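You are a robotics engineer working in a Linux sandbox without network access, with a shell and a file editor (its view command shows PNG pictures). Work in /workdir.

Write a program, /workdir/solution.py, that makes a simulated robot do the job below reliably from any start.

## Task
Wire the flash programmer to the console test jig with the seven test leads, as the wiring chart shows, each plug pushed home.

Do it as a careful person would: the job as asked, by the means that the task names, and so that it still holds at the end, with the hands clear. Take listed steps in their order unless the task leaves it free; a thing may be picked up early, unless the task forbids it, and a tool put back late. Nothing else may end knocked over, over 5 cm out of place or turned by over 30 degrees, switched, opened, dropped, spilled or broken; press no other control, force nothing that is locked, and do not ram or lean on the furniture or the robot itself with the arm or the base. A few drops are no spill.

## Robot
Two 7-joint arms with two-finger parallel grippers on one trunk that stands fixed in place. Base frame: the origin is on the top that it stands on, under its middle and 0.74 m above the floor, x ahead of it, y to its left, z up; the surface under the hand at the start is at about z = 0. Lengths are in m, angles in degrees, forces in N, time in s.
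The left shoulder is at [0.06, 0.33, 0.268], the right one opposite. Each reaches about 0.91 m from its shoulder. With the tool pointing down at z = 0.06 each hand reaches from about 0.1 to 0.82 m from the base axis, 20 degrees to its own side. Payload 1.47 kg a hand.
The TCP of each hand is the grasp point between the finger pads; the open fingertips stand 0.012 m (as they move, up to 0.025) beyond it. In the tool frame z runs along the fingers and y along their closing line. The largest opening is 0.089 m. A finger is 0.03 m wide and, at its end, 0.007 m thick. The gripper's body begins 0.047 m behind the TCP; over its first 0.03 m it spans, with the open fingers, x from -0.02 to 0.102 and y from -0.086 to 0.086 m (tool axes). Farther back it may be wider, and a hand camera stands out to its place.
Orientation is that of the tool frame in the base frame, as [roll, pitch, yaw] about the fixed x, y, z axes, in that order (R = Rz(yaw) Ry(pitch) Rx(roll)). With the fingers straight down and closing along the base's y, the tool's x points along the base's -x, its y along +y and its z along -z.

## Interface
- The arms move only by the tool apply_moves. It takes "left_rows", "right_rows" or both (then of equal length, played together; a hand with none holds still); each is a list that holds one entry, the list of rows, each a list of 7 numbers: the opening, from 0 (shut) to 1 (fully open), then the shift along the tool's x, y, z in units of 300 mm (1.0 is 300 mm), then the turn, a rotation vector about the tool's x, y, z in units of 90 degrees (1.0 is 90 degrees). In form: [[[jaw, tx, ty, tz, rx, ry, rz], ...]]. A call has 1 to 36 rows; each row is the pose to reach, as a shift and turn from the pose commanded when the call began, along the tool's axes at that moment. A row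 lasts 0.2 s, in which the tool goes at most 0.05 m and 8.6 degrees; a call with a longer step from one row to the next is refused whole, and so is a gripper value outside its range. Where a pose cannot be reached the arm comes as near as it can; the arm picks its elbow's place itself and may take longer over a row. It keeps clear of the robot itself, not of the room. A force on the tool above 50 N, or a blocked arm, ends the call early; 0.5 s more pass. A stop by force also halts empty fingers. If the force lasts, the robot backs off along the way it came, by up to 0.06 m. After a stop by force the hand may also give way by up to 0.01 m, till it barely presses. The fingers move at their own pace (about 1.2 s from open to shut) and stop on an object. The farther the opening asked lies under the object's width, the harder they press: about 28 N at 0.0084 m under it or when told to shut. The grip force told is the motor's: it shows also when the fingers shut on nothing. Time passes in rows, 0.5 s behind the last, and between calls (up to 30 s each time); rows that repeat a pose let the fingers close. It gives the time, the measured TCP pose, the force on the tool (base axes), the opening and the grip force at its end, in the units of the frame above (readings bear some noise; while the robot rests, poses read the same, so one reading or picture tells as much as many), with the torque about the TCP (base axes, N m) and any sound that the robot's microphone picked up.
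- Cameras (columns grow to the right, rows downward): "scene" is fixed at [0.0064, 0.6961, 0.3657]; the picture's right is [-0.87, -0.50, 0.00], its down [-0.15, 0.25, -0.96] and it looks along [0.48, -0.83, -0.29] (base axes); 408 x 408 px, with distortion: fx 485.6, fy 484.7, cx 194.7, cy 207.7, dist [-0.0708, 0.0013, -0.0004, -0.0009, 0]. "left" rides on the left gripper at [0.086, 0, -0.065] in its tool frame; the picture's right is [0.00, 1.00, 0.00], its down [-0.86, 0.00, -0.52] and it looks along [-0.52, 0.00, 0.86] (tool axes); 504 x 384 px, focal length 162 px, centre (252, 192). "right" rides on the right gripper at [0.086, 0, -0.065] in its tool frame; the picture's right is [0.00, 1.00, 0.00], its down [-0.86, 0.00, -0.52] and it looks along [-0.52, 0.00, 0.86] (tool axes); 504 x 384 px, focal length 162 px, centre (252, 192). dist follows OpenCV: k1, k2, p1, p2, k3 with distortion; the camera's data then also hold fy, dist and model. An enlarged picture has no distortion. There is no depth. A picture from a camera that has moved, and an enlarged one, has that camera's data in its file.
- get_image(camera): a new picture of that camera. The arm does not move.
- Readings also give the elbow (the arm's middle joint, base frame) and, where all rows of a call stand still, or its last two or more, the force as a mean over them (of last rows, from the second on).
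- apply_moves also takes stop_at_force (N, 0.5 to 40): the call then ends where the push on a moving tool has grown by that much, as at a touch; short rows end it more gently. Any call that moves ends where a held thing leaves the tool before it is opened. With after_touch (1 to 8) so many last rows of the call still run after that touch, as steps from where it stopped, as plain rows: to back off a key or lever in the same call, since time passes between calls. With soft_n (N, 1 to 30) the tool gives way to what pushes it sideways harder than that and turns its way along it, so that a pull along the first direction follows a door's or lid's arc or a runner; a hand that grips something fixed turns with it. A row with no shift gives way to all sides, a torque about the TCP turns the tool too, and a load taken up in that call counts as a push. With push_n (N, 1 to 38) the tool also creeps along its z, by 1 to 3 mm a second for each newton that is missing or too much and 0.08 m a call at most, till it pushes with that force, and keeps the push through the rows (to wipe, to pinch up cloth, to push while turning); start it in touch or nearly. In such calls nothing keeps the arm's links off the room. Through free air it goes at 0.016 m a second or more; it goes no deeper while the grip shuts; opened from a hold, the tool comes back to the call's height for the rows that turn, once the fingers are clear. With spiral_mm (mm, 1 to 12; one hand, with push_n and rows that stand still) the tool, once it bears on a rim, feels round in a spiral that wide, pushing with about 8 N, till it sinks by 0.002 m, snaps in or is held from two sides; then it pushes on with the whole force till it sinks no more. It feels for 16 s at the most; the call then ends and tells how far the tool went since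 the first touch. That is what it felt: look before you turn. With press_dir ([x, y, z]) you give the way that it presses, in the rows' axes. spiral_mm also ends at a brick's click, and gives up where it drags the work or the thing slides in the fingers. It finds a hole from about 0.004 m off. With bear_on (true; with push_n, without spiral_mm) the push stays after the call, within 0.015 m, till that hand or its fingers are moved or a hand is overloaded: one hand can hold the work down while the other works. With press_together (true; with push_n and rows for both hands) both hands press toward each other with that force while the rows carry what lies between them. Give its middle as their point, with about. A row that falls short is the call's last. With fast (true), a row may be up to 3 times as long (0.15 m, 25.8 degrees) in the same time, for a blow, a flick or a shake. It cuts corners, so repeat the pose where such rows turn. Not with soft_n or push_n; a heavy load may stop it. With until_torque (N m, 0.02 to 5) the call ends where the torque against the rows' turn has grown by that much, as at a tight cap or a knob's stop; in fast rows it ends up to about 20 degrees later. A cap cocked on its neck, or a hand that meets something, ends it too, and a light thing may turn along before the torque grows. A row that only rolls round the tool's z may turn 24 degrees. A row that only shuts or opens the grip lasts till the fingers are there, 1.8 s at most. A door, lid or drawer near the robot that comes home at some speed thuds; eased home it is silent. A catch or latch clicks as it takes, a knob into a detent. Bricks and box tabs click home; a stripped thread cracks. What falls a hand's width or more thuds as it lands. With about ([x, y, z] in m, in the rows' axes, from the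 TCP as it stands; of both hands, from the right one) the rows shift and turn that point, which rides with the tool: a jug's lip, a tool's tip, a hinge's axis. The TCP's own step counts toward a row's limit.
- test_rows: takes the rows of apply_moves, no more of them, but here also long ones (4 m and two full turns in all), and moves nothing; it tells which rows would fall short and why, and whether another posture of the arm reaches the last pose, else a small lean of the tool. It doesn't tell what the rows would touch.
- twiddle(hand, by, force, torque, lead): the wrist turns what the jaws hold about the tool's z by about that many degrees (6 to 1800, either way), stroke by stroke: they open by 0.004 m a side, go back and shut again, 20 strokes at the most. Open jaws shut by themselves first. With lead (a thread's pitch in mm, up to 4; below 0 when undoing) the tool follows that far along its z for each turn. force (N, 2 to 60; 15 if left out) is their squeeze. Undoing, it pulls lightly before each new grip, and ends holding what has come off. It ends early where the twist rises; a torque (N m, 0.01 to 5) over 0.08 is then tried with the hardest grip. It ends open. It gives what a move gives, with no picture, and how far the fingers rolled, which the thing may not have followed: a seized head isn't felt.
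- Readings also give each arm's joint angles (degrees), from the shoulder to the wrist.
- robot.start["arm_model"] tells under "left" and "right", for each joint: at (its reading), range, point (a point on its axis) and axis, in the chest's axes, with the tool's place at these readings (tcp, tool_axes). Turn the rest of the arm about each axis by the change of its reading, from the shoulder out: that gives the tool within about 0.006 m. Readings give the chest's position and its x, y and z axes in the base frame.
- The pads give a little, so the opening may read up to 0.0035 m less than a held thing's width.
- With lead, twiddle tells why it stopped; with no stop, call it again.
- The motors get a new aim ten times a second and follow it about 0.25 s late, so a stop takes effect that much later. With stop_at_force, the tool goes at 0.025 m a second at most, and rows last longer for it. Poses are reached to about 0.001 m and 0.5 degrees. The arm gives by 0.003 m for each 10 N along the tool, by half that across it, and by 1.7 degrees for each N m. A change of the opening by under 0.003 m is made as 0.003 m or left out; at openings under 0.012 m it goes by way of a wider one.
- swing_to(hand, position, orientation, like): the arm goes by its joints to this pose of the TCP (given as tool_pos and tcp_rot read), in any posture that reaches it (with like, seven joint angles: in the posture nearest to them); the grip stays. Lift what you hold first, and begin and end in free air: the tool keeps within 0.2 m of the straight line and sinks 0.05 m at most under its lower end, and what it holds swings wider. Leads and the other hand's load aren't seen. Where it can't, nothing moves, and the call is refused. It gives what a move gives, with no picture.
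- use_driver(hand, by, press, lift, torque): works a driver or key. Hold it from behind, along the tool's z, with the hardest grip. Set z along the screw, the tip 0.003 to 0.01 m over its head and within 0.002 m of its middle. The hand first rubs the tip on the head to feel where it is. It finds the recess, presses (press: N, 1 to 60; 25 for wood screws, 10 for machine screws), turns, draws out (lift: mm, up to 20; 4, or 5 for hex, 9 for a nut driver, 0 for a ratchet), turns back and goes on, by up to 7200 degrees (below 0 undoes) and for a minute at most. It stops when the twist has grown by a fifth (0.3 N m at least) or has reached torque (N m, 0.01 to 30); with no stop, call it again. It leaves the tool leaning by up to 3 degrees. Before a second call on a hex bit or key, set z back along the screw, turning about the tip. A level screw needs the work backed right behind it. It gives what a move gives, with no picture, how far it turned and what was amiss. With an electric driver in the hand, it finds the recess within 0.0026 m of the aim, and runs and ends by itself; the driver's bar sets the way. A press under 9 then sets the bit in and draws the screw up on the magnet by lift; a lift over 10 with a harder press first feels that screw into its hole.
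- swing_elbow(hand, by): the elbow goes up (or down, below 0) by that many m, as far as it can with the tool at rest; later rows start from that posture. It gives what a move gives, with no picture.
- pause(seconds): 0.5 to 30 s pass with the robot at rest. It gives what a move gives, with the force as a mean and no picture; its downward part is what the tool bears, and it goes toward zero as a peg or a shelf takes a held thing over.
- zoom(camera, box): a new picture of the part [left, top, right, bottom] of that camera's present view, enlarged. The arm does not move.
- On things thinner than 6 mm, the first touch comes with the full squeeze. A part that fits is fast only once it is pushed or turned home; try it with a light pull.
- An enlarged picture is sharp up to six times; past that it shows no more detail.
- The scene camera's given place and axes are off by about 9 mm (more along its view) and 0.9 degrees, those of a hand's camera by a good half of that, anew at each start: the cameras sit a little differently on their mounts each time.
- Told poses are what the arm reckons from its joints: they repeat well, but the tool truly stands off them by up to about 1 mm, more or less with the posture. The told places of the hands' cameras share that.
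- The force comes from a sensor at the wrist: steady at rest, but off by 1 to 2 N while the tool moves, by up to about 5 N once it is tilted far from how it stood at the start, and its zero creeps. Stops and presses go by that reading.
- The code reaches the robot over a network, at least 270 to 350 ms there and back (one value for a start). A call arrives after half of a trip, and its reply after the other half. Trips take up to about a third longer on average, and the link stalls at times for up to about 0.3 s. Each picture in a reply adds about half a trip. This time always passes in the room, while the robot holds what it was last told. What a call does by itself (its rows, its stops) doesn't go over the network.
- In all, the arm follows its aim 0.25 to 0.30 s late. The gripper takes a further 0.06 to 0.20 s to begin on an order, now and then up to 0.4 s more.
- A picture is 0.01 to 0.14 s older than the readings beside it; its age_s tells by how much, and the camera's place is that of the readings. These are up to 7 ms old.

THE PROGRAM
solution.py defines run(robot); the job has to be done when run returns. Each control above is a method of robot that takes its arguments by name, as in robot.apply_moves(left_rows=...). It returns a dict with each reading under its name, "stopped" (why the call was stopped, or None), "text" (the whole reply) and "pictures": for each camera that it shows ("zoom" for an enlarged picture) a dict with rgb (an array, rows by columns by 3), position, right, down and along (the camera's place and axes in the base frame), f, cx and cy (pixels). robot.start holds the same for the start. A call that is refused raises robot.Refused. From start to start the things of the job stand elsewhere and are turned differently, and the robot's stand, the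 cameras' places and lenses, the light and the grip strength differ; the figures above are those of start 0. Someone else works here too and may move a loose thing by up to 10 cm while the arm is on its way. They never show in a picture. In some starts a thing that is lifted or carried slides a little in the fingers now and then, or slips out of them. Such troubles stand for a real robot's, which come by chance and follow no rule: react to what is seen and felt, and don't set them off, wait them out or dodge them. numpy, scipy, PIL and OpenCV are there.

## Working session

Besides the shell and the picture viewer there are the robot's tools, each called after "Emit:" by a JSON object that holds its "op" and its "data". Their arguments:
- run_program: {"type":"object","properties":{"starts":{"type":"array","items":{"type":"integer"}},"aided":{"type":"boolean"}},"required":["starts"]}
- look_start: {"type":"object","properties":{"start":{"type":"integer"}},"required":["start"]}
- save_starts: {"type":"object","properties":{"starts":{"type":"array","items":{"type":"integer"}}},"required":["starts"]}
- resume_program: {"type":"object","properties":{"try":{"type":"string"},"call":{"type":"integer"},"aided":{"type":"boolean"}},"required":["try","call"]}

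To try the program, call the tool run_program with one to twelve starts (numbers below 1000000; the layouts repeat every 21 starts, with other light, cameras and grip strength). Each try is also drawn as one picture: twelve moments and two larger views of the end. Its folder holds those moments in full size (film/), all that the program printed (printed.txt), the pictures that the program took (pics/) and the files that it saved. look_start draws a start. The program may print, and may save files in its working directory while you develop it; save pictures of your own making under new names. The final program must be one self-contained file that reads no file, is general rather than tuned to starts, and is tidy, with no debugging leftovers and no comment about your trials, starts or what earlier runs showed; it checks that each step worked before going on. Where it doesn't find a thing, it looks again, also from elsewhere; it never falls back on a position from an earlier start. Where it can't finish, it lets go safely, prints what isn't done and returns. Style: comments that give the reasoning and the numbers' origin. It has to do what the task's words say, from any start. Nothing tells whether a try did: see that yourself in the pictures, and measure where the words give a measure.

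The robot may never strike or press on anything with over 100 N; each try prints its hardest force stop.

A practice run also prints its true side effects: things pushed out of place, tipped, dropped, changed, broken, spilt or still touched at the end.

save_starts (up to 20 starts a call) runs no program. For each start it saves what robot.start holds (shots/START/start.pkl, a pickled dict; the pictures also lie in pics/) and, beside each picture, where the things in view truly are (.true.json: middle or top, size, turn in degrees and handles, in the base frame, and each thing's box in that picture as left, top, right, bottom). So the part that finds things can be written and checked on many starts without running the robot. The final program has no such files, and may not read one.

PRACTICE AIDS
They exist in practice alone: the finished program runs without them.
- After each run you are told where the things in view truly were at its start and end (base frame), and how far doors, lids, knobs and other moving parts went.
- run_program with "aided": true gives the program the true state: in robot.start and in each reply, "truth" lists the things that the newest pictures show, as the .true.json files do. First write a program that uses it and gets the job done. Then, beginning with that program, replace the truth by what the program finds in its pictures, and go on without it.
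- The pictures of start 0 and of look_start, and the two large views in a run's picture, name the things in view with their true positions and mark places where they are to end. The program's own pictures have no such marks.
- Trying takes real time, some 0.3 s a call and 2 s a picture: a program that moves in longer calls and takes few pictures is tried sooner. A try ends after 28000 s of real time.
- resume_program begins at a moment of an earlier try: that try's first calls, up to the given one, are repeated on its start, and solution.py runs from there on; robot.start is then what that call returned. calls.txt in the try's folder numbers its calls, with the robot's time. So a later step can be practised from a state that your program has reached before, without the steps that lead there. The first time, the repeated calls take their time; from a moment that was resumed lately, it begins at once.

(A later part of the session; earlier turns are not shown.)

Emit:
{"op": "run_program", "data": {"starts": [2000,2001,2002,2003,2004,2005,2006,2007,2008,2009,2010,2011]}}

```text
start 2000: the program ran to its end; ended at 953 s after 355 calls; force stops 1, the hardest at 52 N; side effects: none; picture: runs/032_start2000/film.png
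truly, at the start (base frame, m): black test lead middle [0.303, 0.053, 0.002]; black test plug middle [0.324, 0.283, 0.006], turned 90.0 degrees; black test plug middle [0.283, -0.176, 0.006], turned 64.0 degrees; red test lead middle [0.176, -0.088, 0.003]; orange test lead middle [0.363, 0.038, 0.002]; orange test plug middle [0.357, 0.268, 0.006], turned 88.0 degrees; orange test plug middle [0.368, -0.192, 0.006], turned 102.0 degrees; yellow test lead middle [0.267, -0.153, 0.002]; yellow test plug middle [0.267, 0.077, 0.006], turned -80.0 degrees; yellow test plug middle [0.28, -0.383, 0.006], turned -52.0 degrees; green test lead middle [0.2, 0.059, 0.002]; green test plug middle [0.245, 0.281, 0.006], turned 98.0 degrees; green test plug middle [0.15, -0.159, 0.006], turned 64.0 degrees; blue test lead middle [0.319, -0.094, 0.002]; blue test plug middle [0.329, 0.136, 0.006], turned 101.0 degrees; blue test plug middle [0.308, -0.324, 0.006], turned 82.0 degrees
truly, at the end (base frame, m): black test lead middle [0.312, 0.023, 0.013]; black test plug middle [0.395, 0.195, 0.03], turned -136.0 degrees; black test plug middle [0.395, -0.135, 0.03], turned -3.0 degrees; red test lead middle [0.288, 0.042, 0.014]; red test plug middle [0.395, 0.165, 0.03], turned -163.0 degrees; red test plug middle [0.395, -0.075, 0.03], turned 64.0 degrees; orange test lead middle [0.313, -0.036, 0.011]; orange test plug middle [0.395, 0.135, 0.03], turned -117.0 degrees; orange test plug middle [0.395, -0.195, 0.03], turned 76.0 degrees; yellow test lead middle [0.29, -0.025, 0.014]; yellow test plug middle [0.395, 0.105, 0.03], turned 155.0 degrees; yellow test plug middle [0.395, -0.105, 0.03], turned 59.0 degrees; green test lead middle [0.309, -0.088, 0.019]; green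 test plug middle [0.395, 0.075, 0.03], turned -146.0 degrees; green test plug middle [0.395, -0.255, 0.03], turned 66.0 degrees; blue test lead middle [0.3, -0.048, 0.011]
All fourteen plugs are home.

start 2001: the program ran to its end; ended at 1747 s after 663 calls; force stops 0; side effects: none; picture: runs/032_start2001/film.png
truly, at the start (base frame, m): black test lead middle [0.335, -0.07, 0.002]; black test plug middle [0.373, 0.156, 0.006], turned 83.0 degrees; black test plug middle [0.295, -0.296, 0.006], turned -40.0 degrees; red test lead middle [0.194, 0.008, 0.002]; red test plug middle [0.195, 0.238, 0.006], turned 86.0 degrees; red test plug middle [0.195, -0.222, 0.006], turned 96.0 degrees; orange test lead middle [0.353, 0.018, 0.003]; orange test plug middle [0.345, 0.244, 0.006], turned 112.0 degrees; orange test plug middle [0.345, -0.204, 0.006], turned 115.0 degrees; yellow test lead middle [0.222, 0.108, 0.002]; yellow test plug middle [0.233, 0.338, 0.006], turned 66.0 degrees; yellow test plug middle [0.212, -0.122, 0.006], turned 89.0 degrees; green test lead middle [0.146, -0.005, 0.002]; green test plug middle [0.162, 0.224, 0.006], turned 104.0 degrees; green test plug middle [0.13, -0.235, 0.006], turned 90.0 degrees; blue test lead middle [0.31, 0.02, 0.003]
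truly, at the end (base frame, m): black test lead middle [0.358, 0.095, 0.023]; black test plug middle [0.401, 0.247, 0.03], turned -93.0 degrees; black test plug middle [0.366, -0.088, 0.03], turned -85.0 degrees; red test lead middle [0.278, 0.101, 0.014]; red test plug middle [0.399, 0.218, 0.03], turned -30.0 degrees; red test plug middle [0.369, -0.028, 0.03], turned 19.0 degrees; orange test lead middle [0.304, 0.019, 0.011]; orange test plug middle [0.4, 0.187, 0.03], turned 119.0 degrees; orange test plug middle [0.364, -0.148, 0.03], turned 65.0 degrees; yellow test lead middle [0.273, 0.058, 0.013]; yellow test plug middle [0.399, 0.157, 0.03], turned -131.0 degrees; yellow test plug middle [0.368, -0.058, 0.03], turned -66.0 degrees; green test lead middle [0.296, -0.035, 0.022]; green test plug middle [0.398, 0.127, 0.03], turned 152.0 degrees; green test plug middle [0.362, -0.208, 0.03], turned 58.0 degrees; blue test lead middle [0.275, -0.009, 0.011]
Trying again: another lead is in the way at the orange plug
Trying again: the lead in the left hand did not come along
Trying again: the plug did not snap into the programmer
The red plug does not look quite home in the programmer.
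The yellow plug does not look quite home in the programmer.
The red plug does not look quite home in the programmer.
The red plug does not look quite home in the programmer.
Trying again: the plug did not snap into the programmer
The red plug does not look quite home in the programmer.
Trying again: the plug did not snap into the programmer
The red plug does not look quite home in the programmer.
Trying again: the plug did not snap into the programmer
The red plug does not look quite home in the programmer.
The red plug does not look quite home in the programmer.
Not home: red in the programmer

start 2002: the program ran to its end; ended at 966 s after 348 calls; force stops 0; side effects: none; picture: runs/032_start2002/film.png
truly, at the start (base frame, m): black test lead middle [0.336, 0.061, 0.002]; black test plug middle [0.333, 0.29, 0.006], turned 92.0 degrees; black test plug middle [0.336, -0.167, 0.006], turned 88.0 degrees; red test lead middle [0.244, 0.008, 0.002]; red test plug middle [0.245, 0.238, 0.006], turned 86.0 degrees; red test plug middle [0.245, -0.222, 0.006], turned 96.0 degrees; orange test lead middle [0.387, 0.107, 0.002]; orange test plug middle [0.388, 0.337, 0.006], turned 86.0 degrees; orange test plug middle [0.385, -0.123, 0.006], turned 100.0 degrees; yellow test lead middle [0.192, 0.108, 0.002]; yellow test plug middle [0.199, 0.337, 0.006], turned 69.0 degrees; yellow test plug middle [0.185, -0.122, 0.006], turned 96.0 degrees; green test lead middle [0.174, 0.026, 0.003]; green test plug middle [0.174, 0.247, 0.006], turned 135.0 degrees; green test plug middle [0.216, -0.197, 0.006], turned -10.0 degrees; blue test lead middle [0.412, -0.044, 0.002]
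truly, at the end (base frame, m): black test lead middle [0.349, 0.08, 0.012]; black test plug middle [0.445, 0.245, 0.03], turned 108.0 degrees; black test plug middle [0.418, -0.081, 0.03], turned -45.0 degrees; red test lead middle [0.324, 0.094, 0.012]; red test plug middle [0.445, 0.215, 0.03], turned 145.0 degrees; red test plug middle [0.413, -0.022, 0.03], turned -23.0 degrees; orange test lead middle [0.354, 0.023, 0.013]; orange test plug middle [0.445, 0.185, 0.03], turned -114.0 degrees; orange test plug middle [0.423, -0.141, 0.03], turned 30.0 degrees; yellow test lead middle [0.319, 0.051, 0.014]; yellow test plug middle [0.445, 0.155, 0.03], turned 86.0 degrees; yellow test plug middle [0.415, -0.052, 0.03], turned -25.0 degrees; green test lead middle [0.349, -0.033, 0.02]; green test plug middle [0.445, 0.125, 0.03], turned -172.0 degrees; green test plug middle [0.428, -0.201, 0.03], turned 9.0 degrees; blue test lead middle [0.339, 0.002, 0.02]
Trying again: the lead in the right hand did not come along
All fourteen plugs are home.

start 2003: the program ran to its end; ended at 991 s after 367 calls; force stops 0; side effects: none; picture: runs/032_start2003/film.png
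truly, at the start (base frame, m): black test lead middle [0.25, 0.163, 0.002]; black test plug middle [0.218, 0.39, 0.006], turned -92.0 degrees; black test plug middle [0.28, -0.065, 0.006], turned -55.0 degrees; red test lead middle [0.186, 0.011, 0.002]; red test plug middle [0.196, 0.24, 0.006], turned 83.0 degrees; red test plug middle [0.178, -0.219, 0.006], turned 94.0 degrees; orange test lead middle [0.368, 0.109, 0.003]; orange test plug middle [0.38, 0.338, 0.006], turned 83.0 degrees; orange test plug middle [0.356, -0.119, 0.006], turned 85.0 degrees; yellow test lead middle [0.224, 0.066, 0.002]; yellow test plug middle [0.225, 0.295, 0.006], turned 71.0 degrees; yellow test plug middle [0.225, -0.164, 0.006], turned 92.0 degrees; green test lead middle [0.154, 0.02, 0.002]; green test plug middle [0.166, 0.25, 0.006], turned 105.0 degrees; green test plug middle [0.142, -0.209, 0.006], turned 91.0 degrees; blue test lead middle [0.348, 0.013, 0.002]
truly, at the end (base frame, m): black test lead middle [0.296, 0.144, 0.016]; black test plug middle [0.395, 0.295, 0.03], turned -124.0 degrees; black test plug middle [0.381, -0.02, 0.03], turned -30.0 degrees; red test lead middle [0.281, 0.158, 0.015]; red test plug middle [0.395, 0.265, 0.03], turned -128.0 degrees; red test plug middle [0.388, 0.04, 0.03], turned 36.0 degrees; orange test lead middle [0.297, 0.088, 0.012]; orange test plug middle [0.395, 0.235, 0.03], turned -163.0 degrees; orange test plug middle [0.374, -0.08, 0.03], turned -27.0 degrees; yellow test lead middle [0.277, 0.116, 0.012]; yellow test plug middle [0.395, 0.205, 0.03], turned 172.0 degrees; yellow test plug middle [0.385, 0.01, 0.03], turned 45.0 degrees; green test lead middle [0.289, 0.025, 0.018]; green test plug middle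 [0.395, 0.175, 0.03], turned 174.0 degrees; green test plug middle [0.367, -0.139, 0.03], turned -112.0 degrees; blue test lead middle [0.335, 0.07, 0.016]
All fourteen plugs are home.

start 2004: the program ran to its end; ended at 1212 s after 456 calls; force stops 0; side effects: none; picture: runs/032_start2004/film.png
truly, at the start (base frame, m): black test lead middle [0.335, 0.032, 0.002]; black test plug middle [0.335, 0.262, 0.006], turned 98.0 degrees; black test plug middle [0.335, -0.198, 0.006], turned 72.0 degrees; red test lead middle [0.213, 0.123, 0.003]; red test plug middle [0.233, 0.352, 0.006], turned 93.0 degrees; red test plug middle [0.193, -0.106, 0.006], turned 85.0 degrees; orange test lead middle [0.426, -0.035, 0.003]; orange test plug middle [0.421, 0.194, 0.006], turned 94.0 degrees; orange test plug middle [0.414, -0.263, 0.006], turned 118.0 degrees; yellow test lead middle [0.264, -0.007, 0.002]; yellow test plug middle [0.266, 0.222, 0.006], turned 68.0 degrees; yellow test plug middle [0.262, -0.237, 0.006], turned 91.0 degrees; green test lead middle [0.192, -0.014, 0.002]; green test plug middle [0.169, 0.215, 0.006], turned 124.0 degrees; green test plug middle [0.213, -0.243, 0.006], turned 176.0 degrees; blue test lead middle [0.424, 0.041, 0.004]
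truly, at the end (base frame, m): black test lead middle [0.358, 0.077, 0.012]; black test plug middle [0.445, 0.245, 0.03], turned 163.0 degrees; black test plug middle [0.431, -0.092, 0.03], turned 12.0 degrees; red test lead middle [0.333, 0.094, 0.013]; red test plug middle [0.445, 0.215, 0.03], turned 147.0 degrees; red test plug middle [0.431, -0.032, 0.03], turned 26.0 degrees; orange test lead middle [0.402, 0.013, 0.021]; orange test plug middle [0.445, 0.185, 0.03], turned -106.0 degrees; orange test plug middle [0.431, -0.152, 0.03], turned 2.0 degrees; yellow test lead middle [0.328, 0.043, 0.011]; yellow test plug middle [0.445, 0.155, 0.03], turned 170.0 degrees; yellow test plug middle [0.431, -0.062, 0.03], turned -22.0 degrees; green test lead middle [0.356, -0.043, 0.02]; green test plug middle [0.445, 0.125, 0.03], turned 20.0 degrees; green test plug middle [0.431, -0.212, 0.03], turned 60.0 degrees; blue test lead middle [0.347, 0.002, 0.016]
Trying again: the lead in the right hand did not come along
Trying again: the pin did not find its socket in the jig
The blue plug does not look quite home in the programmer.
The blue plug does not look quite home in the programmer.
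All fourteen plugs are home.

start 2005: the program ran to its end; ended at 977 s after 357 calls; force stops 0; side effects: none; picture: runs/032_start2005/film.png
truly, at the start (base frame, m): black test lead middle [0.406, -0.16, 0.002]; black test plug middle [0.429, 0.069, 0.006], turned 89.0 degrees; black test plug middle [0.382, -0.388, 0.006], turned 68.0 degrees; red test lead middle [0.262, -0.001, 0.003]; red test plug middle [0.292, 0.225, 0.006], turned 110.0 degrees; red test plug middle [0.228, -0.227, 0.006], turned 22.0 degrees; orange test lead middle [0.401, -0.008, 0.002]; orange test plug middle [0.415, 0.222, 0.006], turned 83.0 degrees; orange test plug middle [0.387, -0.237, 0.006], turned 97.0 degrees; yellow test lead middle [0.267, -0.114, 0.003]; yellow test plug middle [0.238, 0.113, 0.012], turned -28.0 degrees; yellow test plug middle [0.268, -0.343, 0.006], turned 152.0 degrees; green test lead middle [0.225, -0.081, 0.002]; green test plug middle [0.24, 0.148, 0.006], turned -94.0 degrees; green test plug middle [0.209, -0.311, 0.006], turned -40.0 degrees; blue test lead middle [0.343, -0.112, 0.002]
truly, at the end (base frame, m): black test lead middle [0.348, -0.016, 0.01]; black test plug middle [0.445, 0.145, 0.03], turned -93.0 degrees; black test plug middle [0.423, -0.169, 0.03], turned 1.0 degrees; red test lead middle [0.327, 0.005, 0.013]; red test plug middle [0.445, 0.115, 0.03], turned -117.0 degrees; red test plug middle [0.425, -0.109, 0.03], turned -20.0 degrees; orange test lead middle [0.371, -0.043, 0.015]; orange test plug middle [0.445, 0.085, 0.03], turned -74.0 degrees; orange test plug middle [0.422, -0.229, 0.03], turned -92.0 degrees; yellow test lead middle [0.325, -0.051, 0.015]; yellow test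 plug middle [0.445, 0.055, 0.03], turned 160.0 degrees; yellow test plug middle [0.424, -0.139, 0.03], turned 35.0 degrees; green test lead middle [0.341, -0.129, 0.02]; green test plug middle [0.445, 0.025, 0.03], turned -104.0 degrees; green test plug middle [0.42, -0.289, 0.03], turned 13.0 degrees; blue test lead middle [0.321, -0.094, 0.012]
All fourteen plugs are home.

start 2006: the program ran to its end; ended at 1086 s after 402 calls; force stops 0; side effects: none; picture: runs/032_start2006/film.png
truly, at the start (base frame, m): black test lead middle [0.356, 0.089, 0.004]; black test plug middle [0.428, 0.305, 0.006], turned 35.0 degrees; black test plug middle [0.309, -0.131, 0.006], turned -31.0 degrees; red test lead middle [0.241, 0.115, 0.002]; red test plug middle [0.296, 0.337, 0.006], turned 66.0 degrees; red test plug middle [0.19, -0.109, 0.006], turned 87.0 degrees; orange test lead middle [0.37, 0.075, 0.005]; orange test plug middle [0.381, 0.298, 0.006], turned 4.0 degrees; orange test plug middle [0.381, -0.15, 0.006], turned 88.0 degrees; yellow test lead middle [0.259, 0.076, 0.003]; yellow test plug middle [0.244, 0.305, 0.006], turned 49.0 degrees; yellow test plug middle [0.277, -0.153, 0.006], turned 153.0 degrees; green test lead middle [0.278, -0.047, 0.002]; green test plug middle [0.288, 0.183, 0.006], turned 99.0 degrees; green test plug middle [0.27, -0.276, 0.006], turned 87.0 degrees; blue test lead middle [0.377, -0.023, 0.002]
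truly, at the end (base frame, m): black test lead middle [0.36, 0.082, 0.02]; black test plug middle [0.445, 0.245, 0.03], turned -97.0 degrees; black test plug middle [0.422, -0.085, 0.03], turned 148.0 degrees; red test lead middle [0.326, 0.102, 0.013]; red test plug middle [0.445, 0.215, 0.03], turned -140.0 degrees; red test plug middle [0.421, -0.024, 0.03], turned -48.0 degrees; orange test lead middle [0.353, 0.022, 0.013]; orange test plug middle [0.445, 0.185, 0.03], turned -152.0 degrees; orange test plug middle [0.422, -0.144, 0.03], turned -68.0 degrees; yellow test lead middle [0.322, 0.057, 0.012]; yellow test plug middle [0.445, 0.155, 0.03], turned -178.0 degrees; yellow test plug middle [0.421, -0.054, 0.03], turned -36.0 degrees; green test lead middle [0.35, -0.038, 0.016]; green test plug middle [0.445, 0.125, 0.03], turned -123.0 degrees; green test plug middle [0.422, -0.204, 0.03], turned 71.0 degrees; blue test lead middle [0.377, -0.003, 0.01]
Trying again: the lead in the left hand did not come along
Laying the blue plug down where it is: the lead in the left hand did not come along
Trying again: the lead in the right hand did not come along
Trying again: the black plug is no longer there
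Trying again: another lead is in the way at the black plug
All fourteen plugs are home.

start 2007: the program ran to its end; ended at 1015 s after 379 calls; force stops 0; side effects: none; picture: runs/032_start2007/film.png
truly, at the start (base frame, m): black test lead middle [0.334, -0.068, 0.003]; black test plug middle [0.335, 0.163, 0.006], turned -91.0 degrees; black test plug middle [0.335, -0.298, 0.006], turned 92.0 degrees; red test lead middle [0.344, -0.174, 0.004]; red test plug middle [0.436, 0.022, 0.006], turned 49.0 degrees; red test plug middle [0.298, -0.395, 0.006], turned 113.0 degrees; orange test lead middle [0.393, -0.084, 0.002]; orange test plug middle [0.383, 0.145, 0.006], turned 97.0 degrees; orange test plug middle [0.395, -0.314, 0.006], turned 103.0 degrees; yellow test lead middle [0.252, -0.058, 0.002]; yellow test plug middle [0.243, 0.172, 0.006], turned 71.0 degrees; yellow test plug middle [0.262, -0.288, 0.006], turned 94.0 degrees; green test lead middle [0.165, -0.035, 0.002]; green test plug middle [0.124, 0.191, 0.006], turned 119.0 degrees; green test plug middle [0.207, -0.261, 0.006], turned 105.0 degrees; blue test lead middle [0.373, 0.008, 0.002]
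truly, at the end (base frame, m): black test lead middle [0.345, -0.011, 0.016]; black test plug middle [0.445, 0.145, 0.03], turned -171.0 degrees; black test plug middle [0.422, -0.164, 0.03], turned -58.0 degrees; red test lead middle [0.34, -0.022, 0.017]; red test plug middle [0.445, 0.115, 0.03], turned -153.0 degrees; red test plug middle [0.427, -0.104, 0.03], turned -88.0 degrees; orange test lead middle [0.345, -0.066, 0.018]; orange test plug middle [0.445, 0.085, 0.03], turned -138.0 degrees; orange test plug middle [0.416, -0.223, 0.03], turned -95.0 degrees; yellow test lead middle [0.321, -0.037, 0.015]; yellow test plug middle [0.445, 0.055, 0.03], turned -101.0 degrees; yellow test plug middle [0.425, -0.134, 0.03], turned -85.0 degrees; green test lead middle [0.333, -0.123, 0.024]; green test plug middle [0.445, 0.025, 0.03], turned 78.0 degrees; green test plug middle [0.411, -0.283, 0.03], turned 54.0 degrees; blue test lead middle [0.361, -0.061, 0.01]
Trying again: the right fingers shut to 0.0 mm
All fourteen plugs are home.

start 2008: the program ran to its end; ended at 989 s after 363 calls; force stops 0; side effects: none; picture: runs/032_start2008/film.png
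truly, at the start (base frame, m): black test lead middle [0.311, 0.004, 0.002]; black test plug middle [0.335, 0.233, 0.006], turned -148.0 degrees; black test plug middle [0.287, -0.225, 0.006], turned -3.0 degrees; red test lead middle [0.17, -0.016, 0.003]; red test plug middle [0.199, 0.209, 0.006], turned 75.0 degrees; red test plug middle [0.129, -0.24, 0.006], turned 101.0 degrees; orange test lead middle [0.358, -0.106, 0.002]; orange test plug middle [0.358, 0.124, 0.006], turned 87.0 degrees; orange test plug middle [0.358, -0.336, 0.006], turned 99.0 degrees; yellow test lead middle [0.224, -0.084, 0.002]; yellow test plug middle [0.225, 0.146, 0.006], turned 70.0 degrees; yellow test plug middle [0.225, -0.314, 0.006], turned 91.0 degrees; green test lead middle [0.142, -0.128, 0.002]; green test plug middle [0.115, 0.093, 0.006], turned 110.0 degrees; green test plug middle [0.165, -0.348, 0.006], turned 107.0 degrees; blue test lead middle [0.319, -0.105, 0.002]
truly, at the end (base frame, m): black test lead middle [0.308, -0.027, 0.012]; black test plug middle [0.395, 0.145, 0.03], turned -132.0 degrees; black test plug middle [0.382, -0.191, 0.03], turned 3.0 degrees; red test lead middle [0.282, -0.009, 0.013]; red test plug middle [0.395, 0.115, 0.03], turned 126.0 degrees; red test plug middle [0.382, -0.131, 0.03], turned -33.0 degrees; orange test lead middle [0.308, -0.083, 0.012]; orange test plug middle [0.395, 0.085, 0.03], turned -174.0 degrees; orange test plug middle [0.381, -0.251, 0.03], turned -88.0 degrees; yellow test lead middle [0.278, -0.052, 0.012]; yellow test plug middle [0.395, 0.055, 0.03], turned -149.0 degrees; yellow test plug middle [0.382, -0.161, 0.03], turned 32.0 degrees; green test lead middle [0.305, -0.141, 0.021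]; green test plug middle [0.395, 0.025, 0.03], turned -175.0 degrees; green test plug middle [0.381, -0.311, 0.03], turned 88.0 degrees; blue test lead middle [0.29, -0.088, 0.012]
All fourteen plugs are home.

start 2009: the program ran to its end; ended at 1133 s after 414 calls; force stops 1, the hardest at 50 N; side effects: none; picture: runs/032_start2009/film.png
truly, at the start (base frame, m): black test lead middle [0.288, -0.085, 0.002]; black test plug middle [0.289, 0.145, 0.006], turned 103.0 degrees; black test plug middle [0.287, -0.315, 0.006], turned 72.0 degrees; red test lead middle [0.202, -0.15, 0.003]; red test plug middle [0.202, 0.077, 0.007], turned -4.0 degrees; red test plug middle [0.208, -0.378, 0.006], turned 151.0 degrees; orange test lead middle [0.309, -0.001, 0.003]; orange test plug middle [0.26, 0.224, 0.006], turned -36.0 degrees; orange test plug middle [0.371, -0.223, 0.006], turned 111.0 degrees; yellow test lead middle [0.202, -0.069, 0.003]; yellow test plug middle [0.193, 0.16, 0.006], turned -55.0 degrees; yellow test plug middle [0.217, -0.296, 0.006], turned 101.0 degrees; green test lead middle [0.12, -0.062, 0.002]; green test plug middle [0.085, 0.165, 0.006], turned 117.0 degrees; green test plug middle [0.156, -0.29, 0.006], turned 103.0 degrees; blue test lead middle [0.348, -0.118, 0.002]
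truly, at the end (base frame, m): black test lead middle [0.293, -0.009, 0.014]; black test plug middle [0.394, 0.145, 0.03], turned -158.0 degrees; black test plug middle [0.371, -0.169, 0.03], turned 28.0 degrees; red test lead middle [0.279, -0.016, 0.013]; red test plug middle [0.394, 0.115, 0.03], turned 150.0 degrees; red test plug middle [0.37, -0.11, 0.03], turned 10.0 degrees; orange test lead middle [0.293, -0.071, 0.015]; orange test plug middle [0.394, 0.085, 0.03], turned -108.0 degrees; orange test plug middle [0.371, -0.229, 0.03], turned 2.0 degrees; yellow test lead middle [0.269, -0.033, 0.014]; yellow test plug middle [0.394, 0.055, 0.03], turned -172.0 degrees; yellow test plug middle [0.371, -0.14, 0.03], turned 0.0 degrees; green test lead middle [0.291, -0.131, 0.021]; green test plug middle [0.395, 0.025, 0.03], turned 89.0 degrees; green test plug middle [0.371, -0.29, 0.03], turned 54.0 degrees; blue test lead middle [0.308, -0.093, 0.01]
Trying again: the lead in the right hand did not come along
Trying again: the plug did not snap into the programmer
All fourteen plugs are home.

start 2010: the program ran to its end; ended at 1275 s after 477 calls; force stops 0; side effects: none; picture: runs/032_start2010/film.png
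truly, at the start (base frame, m): black test lead middle [0.325, 0.103, 0.003]; black test plug middle [0.281, 0.329, 0.006], turned 23.0 degrees; black test plug middle [0.372, -0.122, 0.007], turned -169.0 degrees; red test lead middle [0.207, 0.114, 0.003]; red test plug middle [0.235, 0.342, 0.006], turned 104.0 degrees; red test plug middle [0.179, -0.115, 0.006], turned 83.0 degrees; orange test lead middle [0.378, -0.053, 0.002]; orange test plug middle [0.37, 0.177, 0.006], turned 91.0 degrees; orange test plug middle [0.385, -0.283, 0.006], turned 99.0 degrees; yellow test lead middle [0.226, 0.029, 0.003]; yellow test plug middle [0.206, 0.255, 0.006], turned 62.0 degrees; yellow test plug middle [0.212, -0.2, 0.006], turned 85.0 degrees; green test lead middle [0.207, -0.09, 0.002]; green test plug middle [0.145, 0.13, 0.006], turned 128.0 degrees; green test plug middle [0.27, -0.311, 0.006], turned 129.0 degrees; blue test lead middle [0.361, 0.021, 0.002]
truly, at the end (base frame, m): black test lead middle [0.305, 0.089, 0.012]; black test plug middle [0.4, 0.246, 0.03], turned -144.0 degrees; black test plug middle [0.387, -0.072, 0.03], turned 64.0 degrees; red test lead middle [0.288, 0.102, 0.012]; red test plug middle [0.399, 0.216, 0.03], turned 135.0 degrees; red test plug middle [0.39, -0.013, 0.03], turned 61.0 degrees; orange test lead middle [0.319, 0.015, 0.014]; orange test plug middle [0.398, 0.186, 0.03], turned -93.0 degrees; orange test plug middle [0.384, -0.133, 0.03], turned 11.0 degrees; yellow test lead middle [0.283, 0.078, 0.013]; yellow test plug middle [0.397, 0.156, 0.03], turned -149.0 degrees; yellow test plug middle [0.389, -0.043, 0.03], turned -71.0 degrees; green test lead middle [0.3, -0.031, 0.017]; green test plug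 middle [0.397, 0.126, 0.03], turned 113.0 degrees; green test plug middle [0.382, -0.193, 0.03], turned 10.0 degrees; blue test lead middle [0.337, -0.064, 0.029]
Trying again: the plug did not snap into the programmer
The blue plug does not look quite home in the jig.
Trying again: the plug did not snap into the jig
Laying the blue plug down where it is: the lead in the right hand did not come along
The blue plug does not look quite home in the jig.
Trying again: the right fingers shut to 0.0 mm
The blue plug does not look quite home in the jig.
Not home: blue in the jig

start 2011: the program ran to its end; ended at 974 s after 358 calls; force stops 0; side effects: none; picture: runs/032_start2011/film.png
truly, at the start (base frame, m): black test lead middle [0.366, -0.05, 0.002]; black test plug middle [0.334, 0.178, 0.006], turned 102.0 degrees; black test plug middle [0.396, -0.278, 0.006], turned 82.0 degrees; red test lead middle [0.268, -0.081, 0.002]; red test plug middle [0.242, 0.135, 0.006], turned 102.0 degrees; red test plug middle [0.277, -0.299, 0.006], turned 98.0 degrees; orange test lead middle [0.398, 0.086, 0.002]; orange test plug middle [0.404, 0.316, 0.006], turned 85.0 degrees; orange test plug middle [0.391, -0.144, 0.006], turned 99.0 degrees; yellow test lead middle [0.261, -0.002, 0.003]; yellow test plug middle [0.268, 0.227, 0.006], turned 69.0 degrees; yellow test plug middle [0.255, -0.23, 0.006], turned 69.0 degrees; green test lead middle [0.216, 0.088, 0.002]; green test plug middle [0.218, 0.318, 0.006], turned 112.0 degrees; green test plug middle [0.215, -0.142, 0.006], turned 92.0 degrees; blue test lead middle [0.43, -0.016, 0.002]
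truly, at the end (base frame, m): black test lead middle [0.367, 0.07, 0.013]; black test plug middle [0.445, 0.245, 0.03], turned -150.0 degrees; black test plug middle [0.445, -0.085, 0.03], turned 37.0 degrees; red test lead middle [0.347, 0.074, 0.016]; red test plug middle [0.445, 0.215, 0.03], turned -114.0 degrees; red test plug middle [0.445, -0.025, 0.03], turned -41.0 degrees; orange test lead middle [0.369, 0.031, 0.015]; orange test plug middle [0.445, 0.185, 0.03], turned 161.0 degrees; orange test plug middle [0.445, -0.145, 0.03], turned -67.0 degrees; yellow test lead middle [0.334, 0.061, 0.014]; yellow test plug middle [0.445, 0.155, 0.03], turned -110.0 degrees; yellow test plug middle [0.445, -0.055, 0.03], turned -19.0 degrees; green test lead middle [0.359, -0.04, 0.02]; green test plug middle [0.445, 0.125, 0.03], turned 178.0 degrees; green test plug middle [0.445, -0.205, 0.03], turned -36.0 degrees; blue test lead middle [0.339, 0.011, 0.011]
Trying again: the lead in the left hand did not come along
Trying again: another lead is in the way at the orange plug
All fourteen plugs are home.
```

```bash
cd /workdir && ls && wc -l parts/* solution.py && python -m dev.fin 032
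```

```text
__pycache__
build.sh
dev
final.sh
lg.py
lg.sh
lgs.sh
parts
pics
runs
shots
solution.py
start0
view
   155 parts/10_head.py
   175 parts/20_arm.py
   216 parts/30_box.py
    80 parts/40_chart.py
   287 parts/50_bench.py
   661 parts/60_job.py
  1551 solution.py
  3125 total
```

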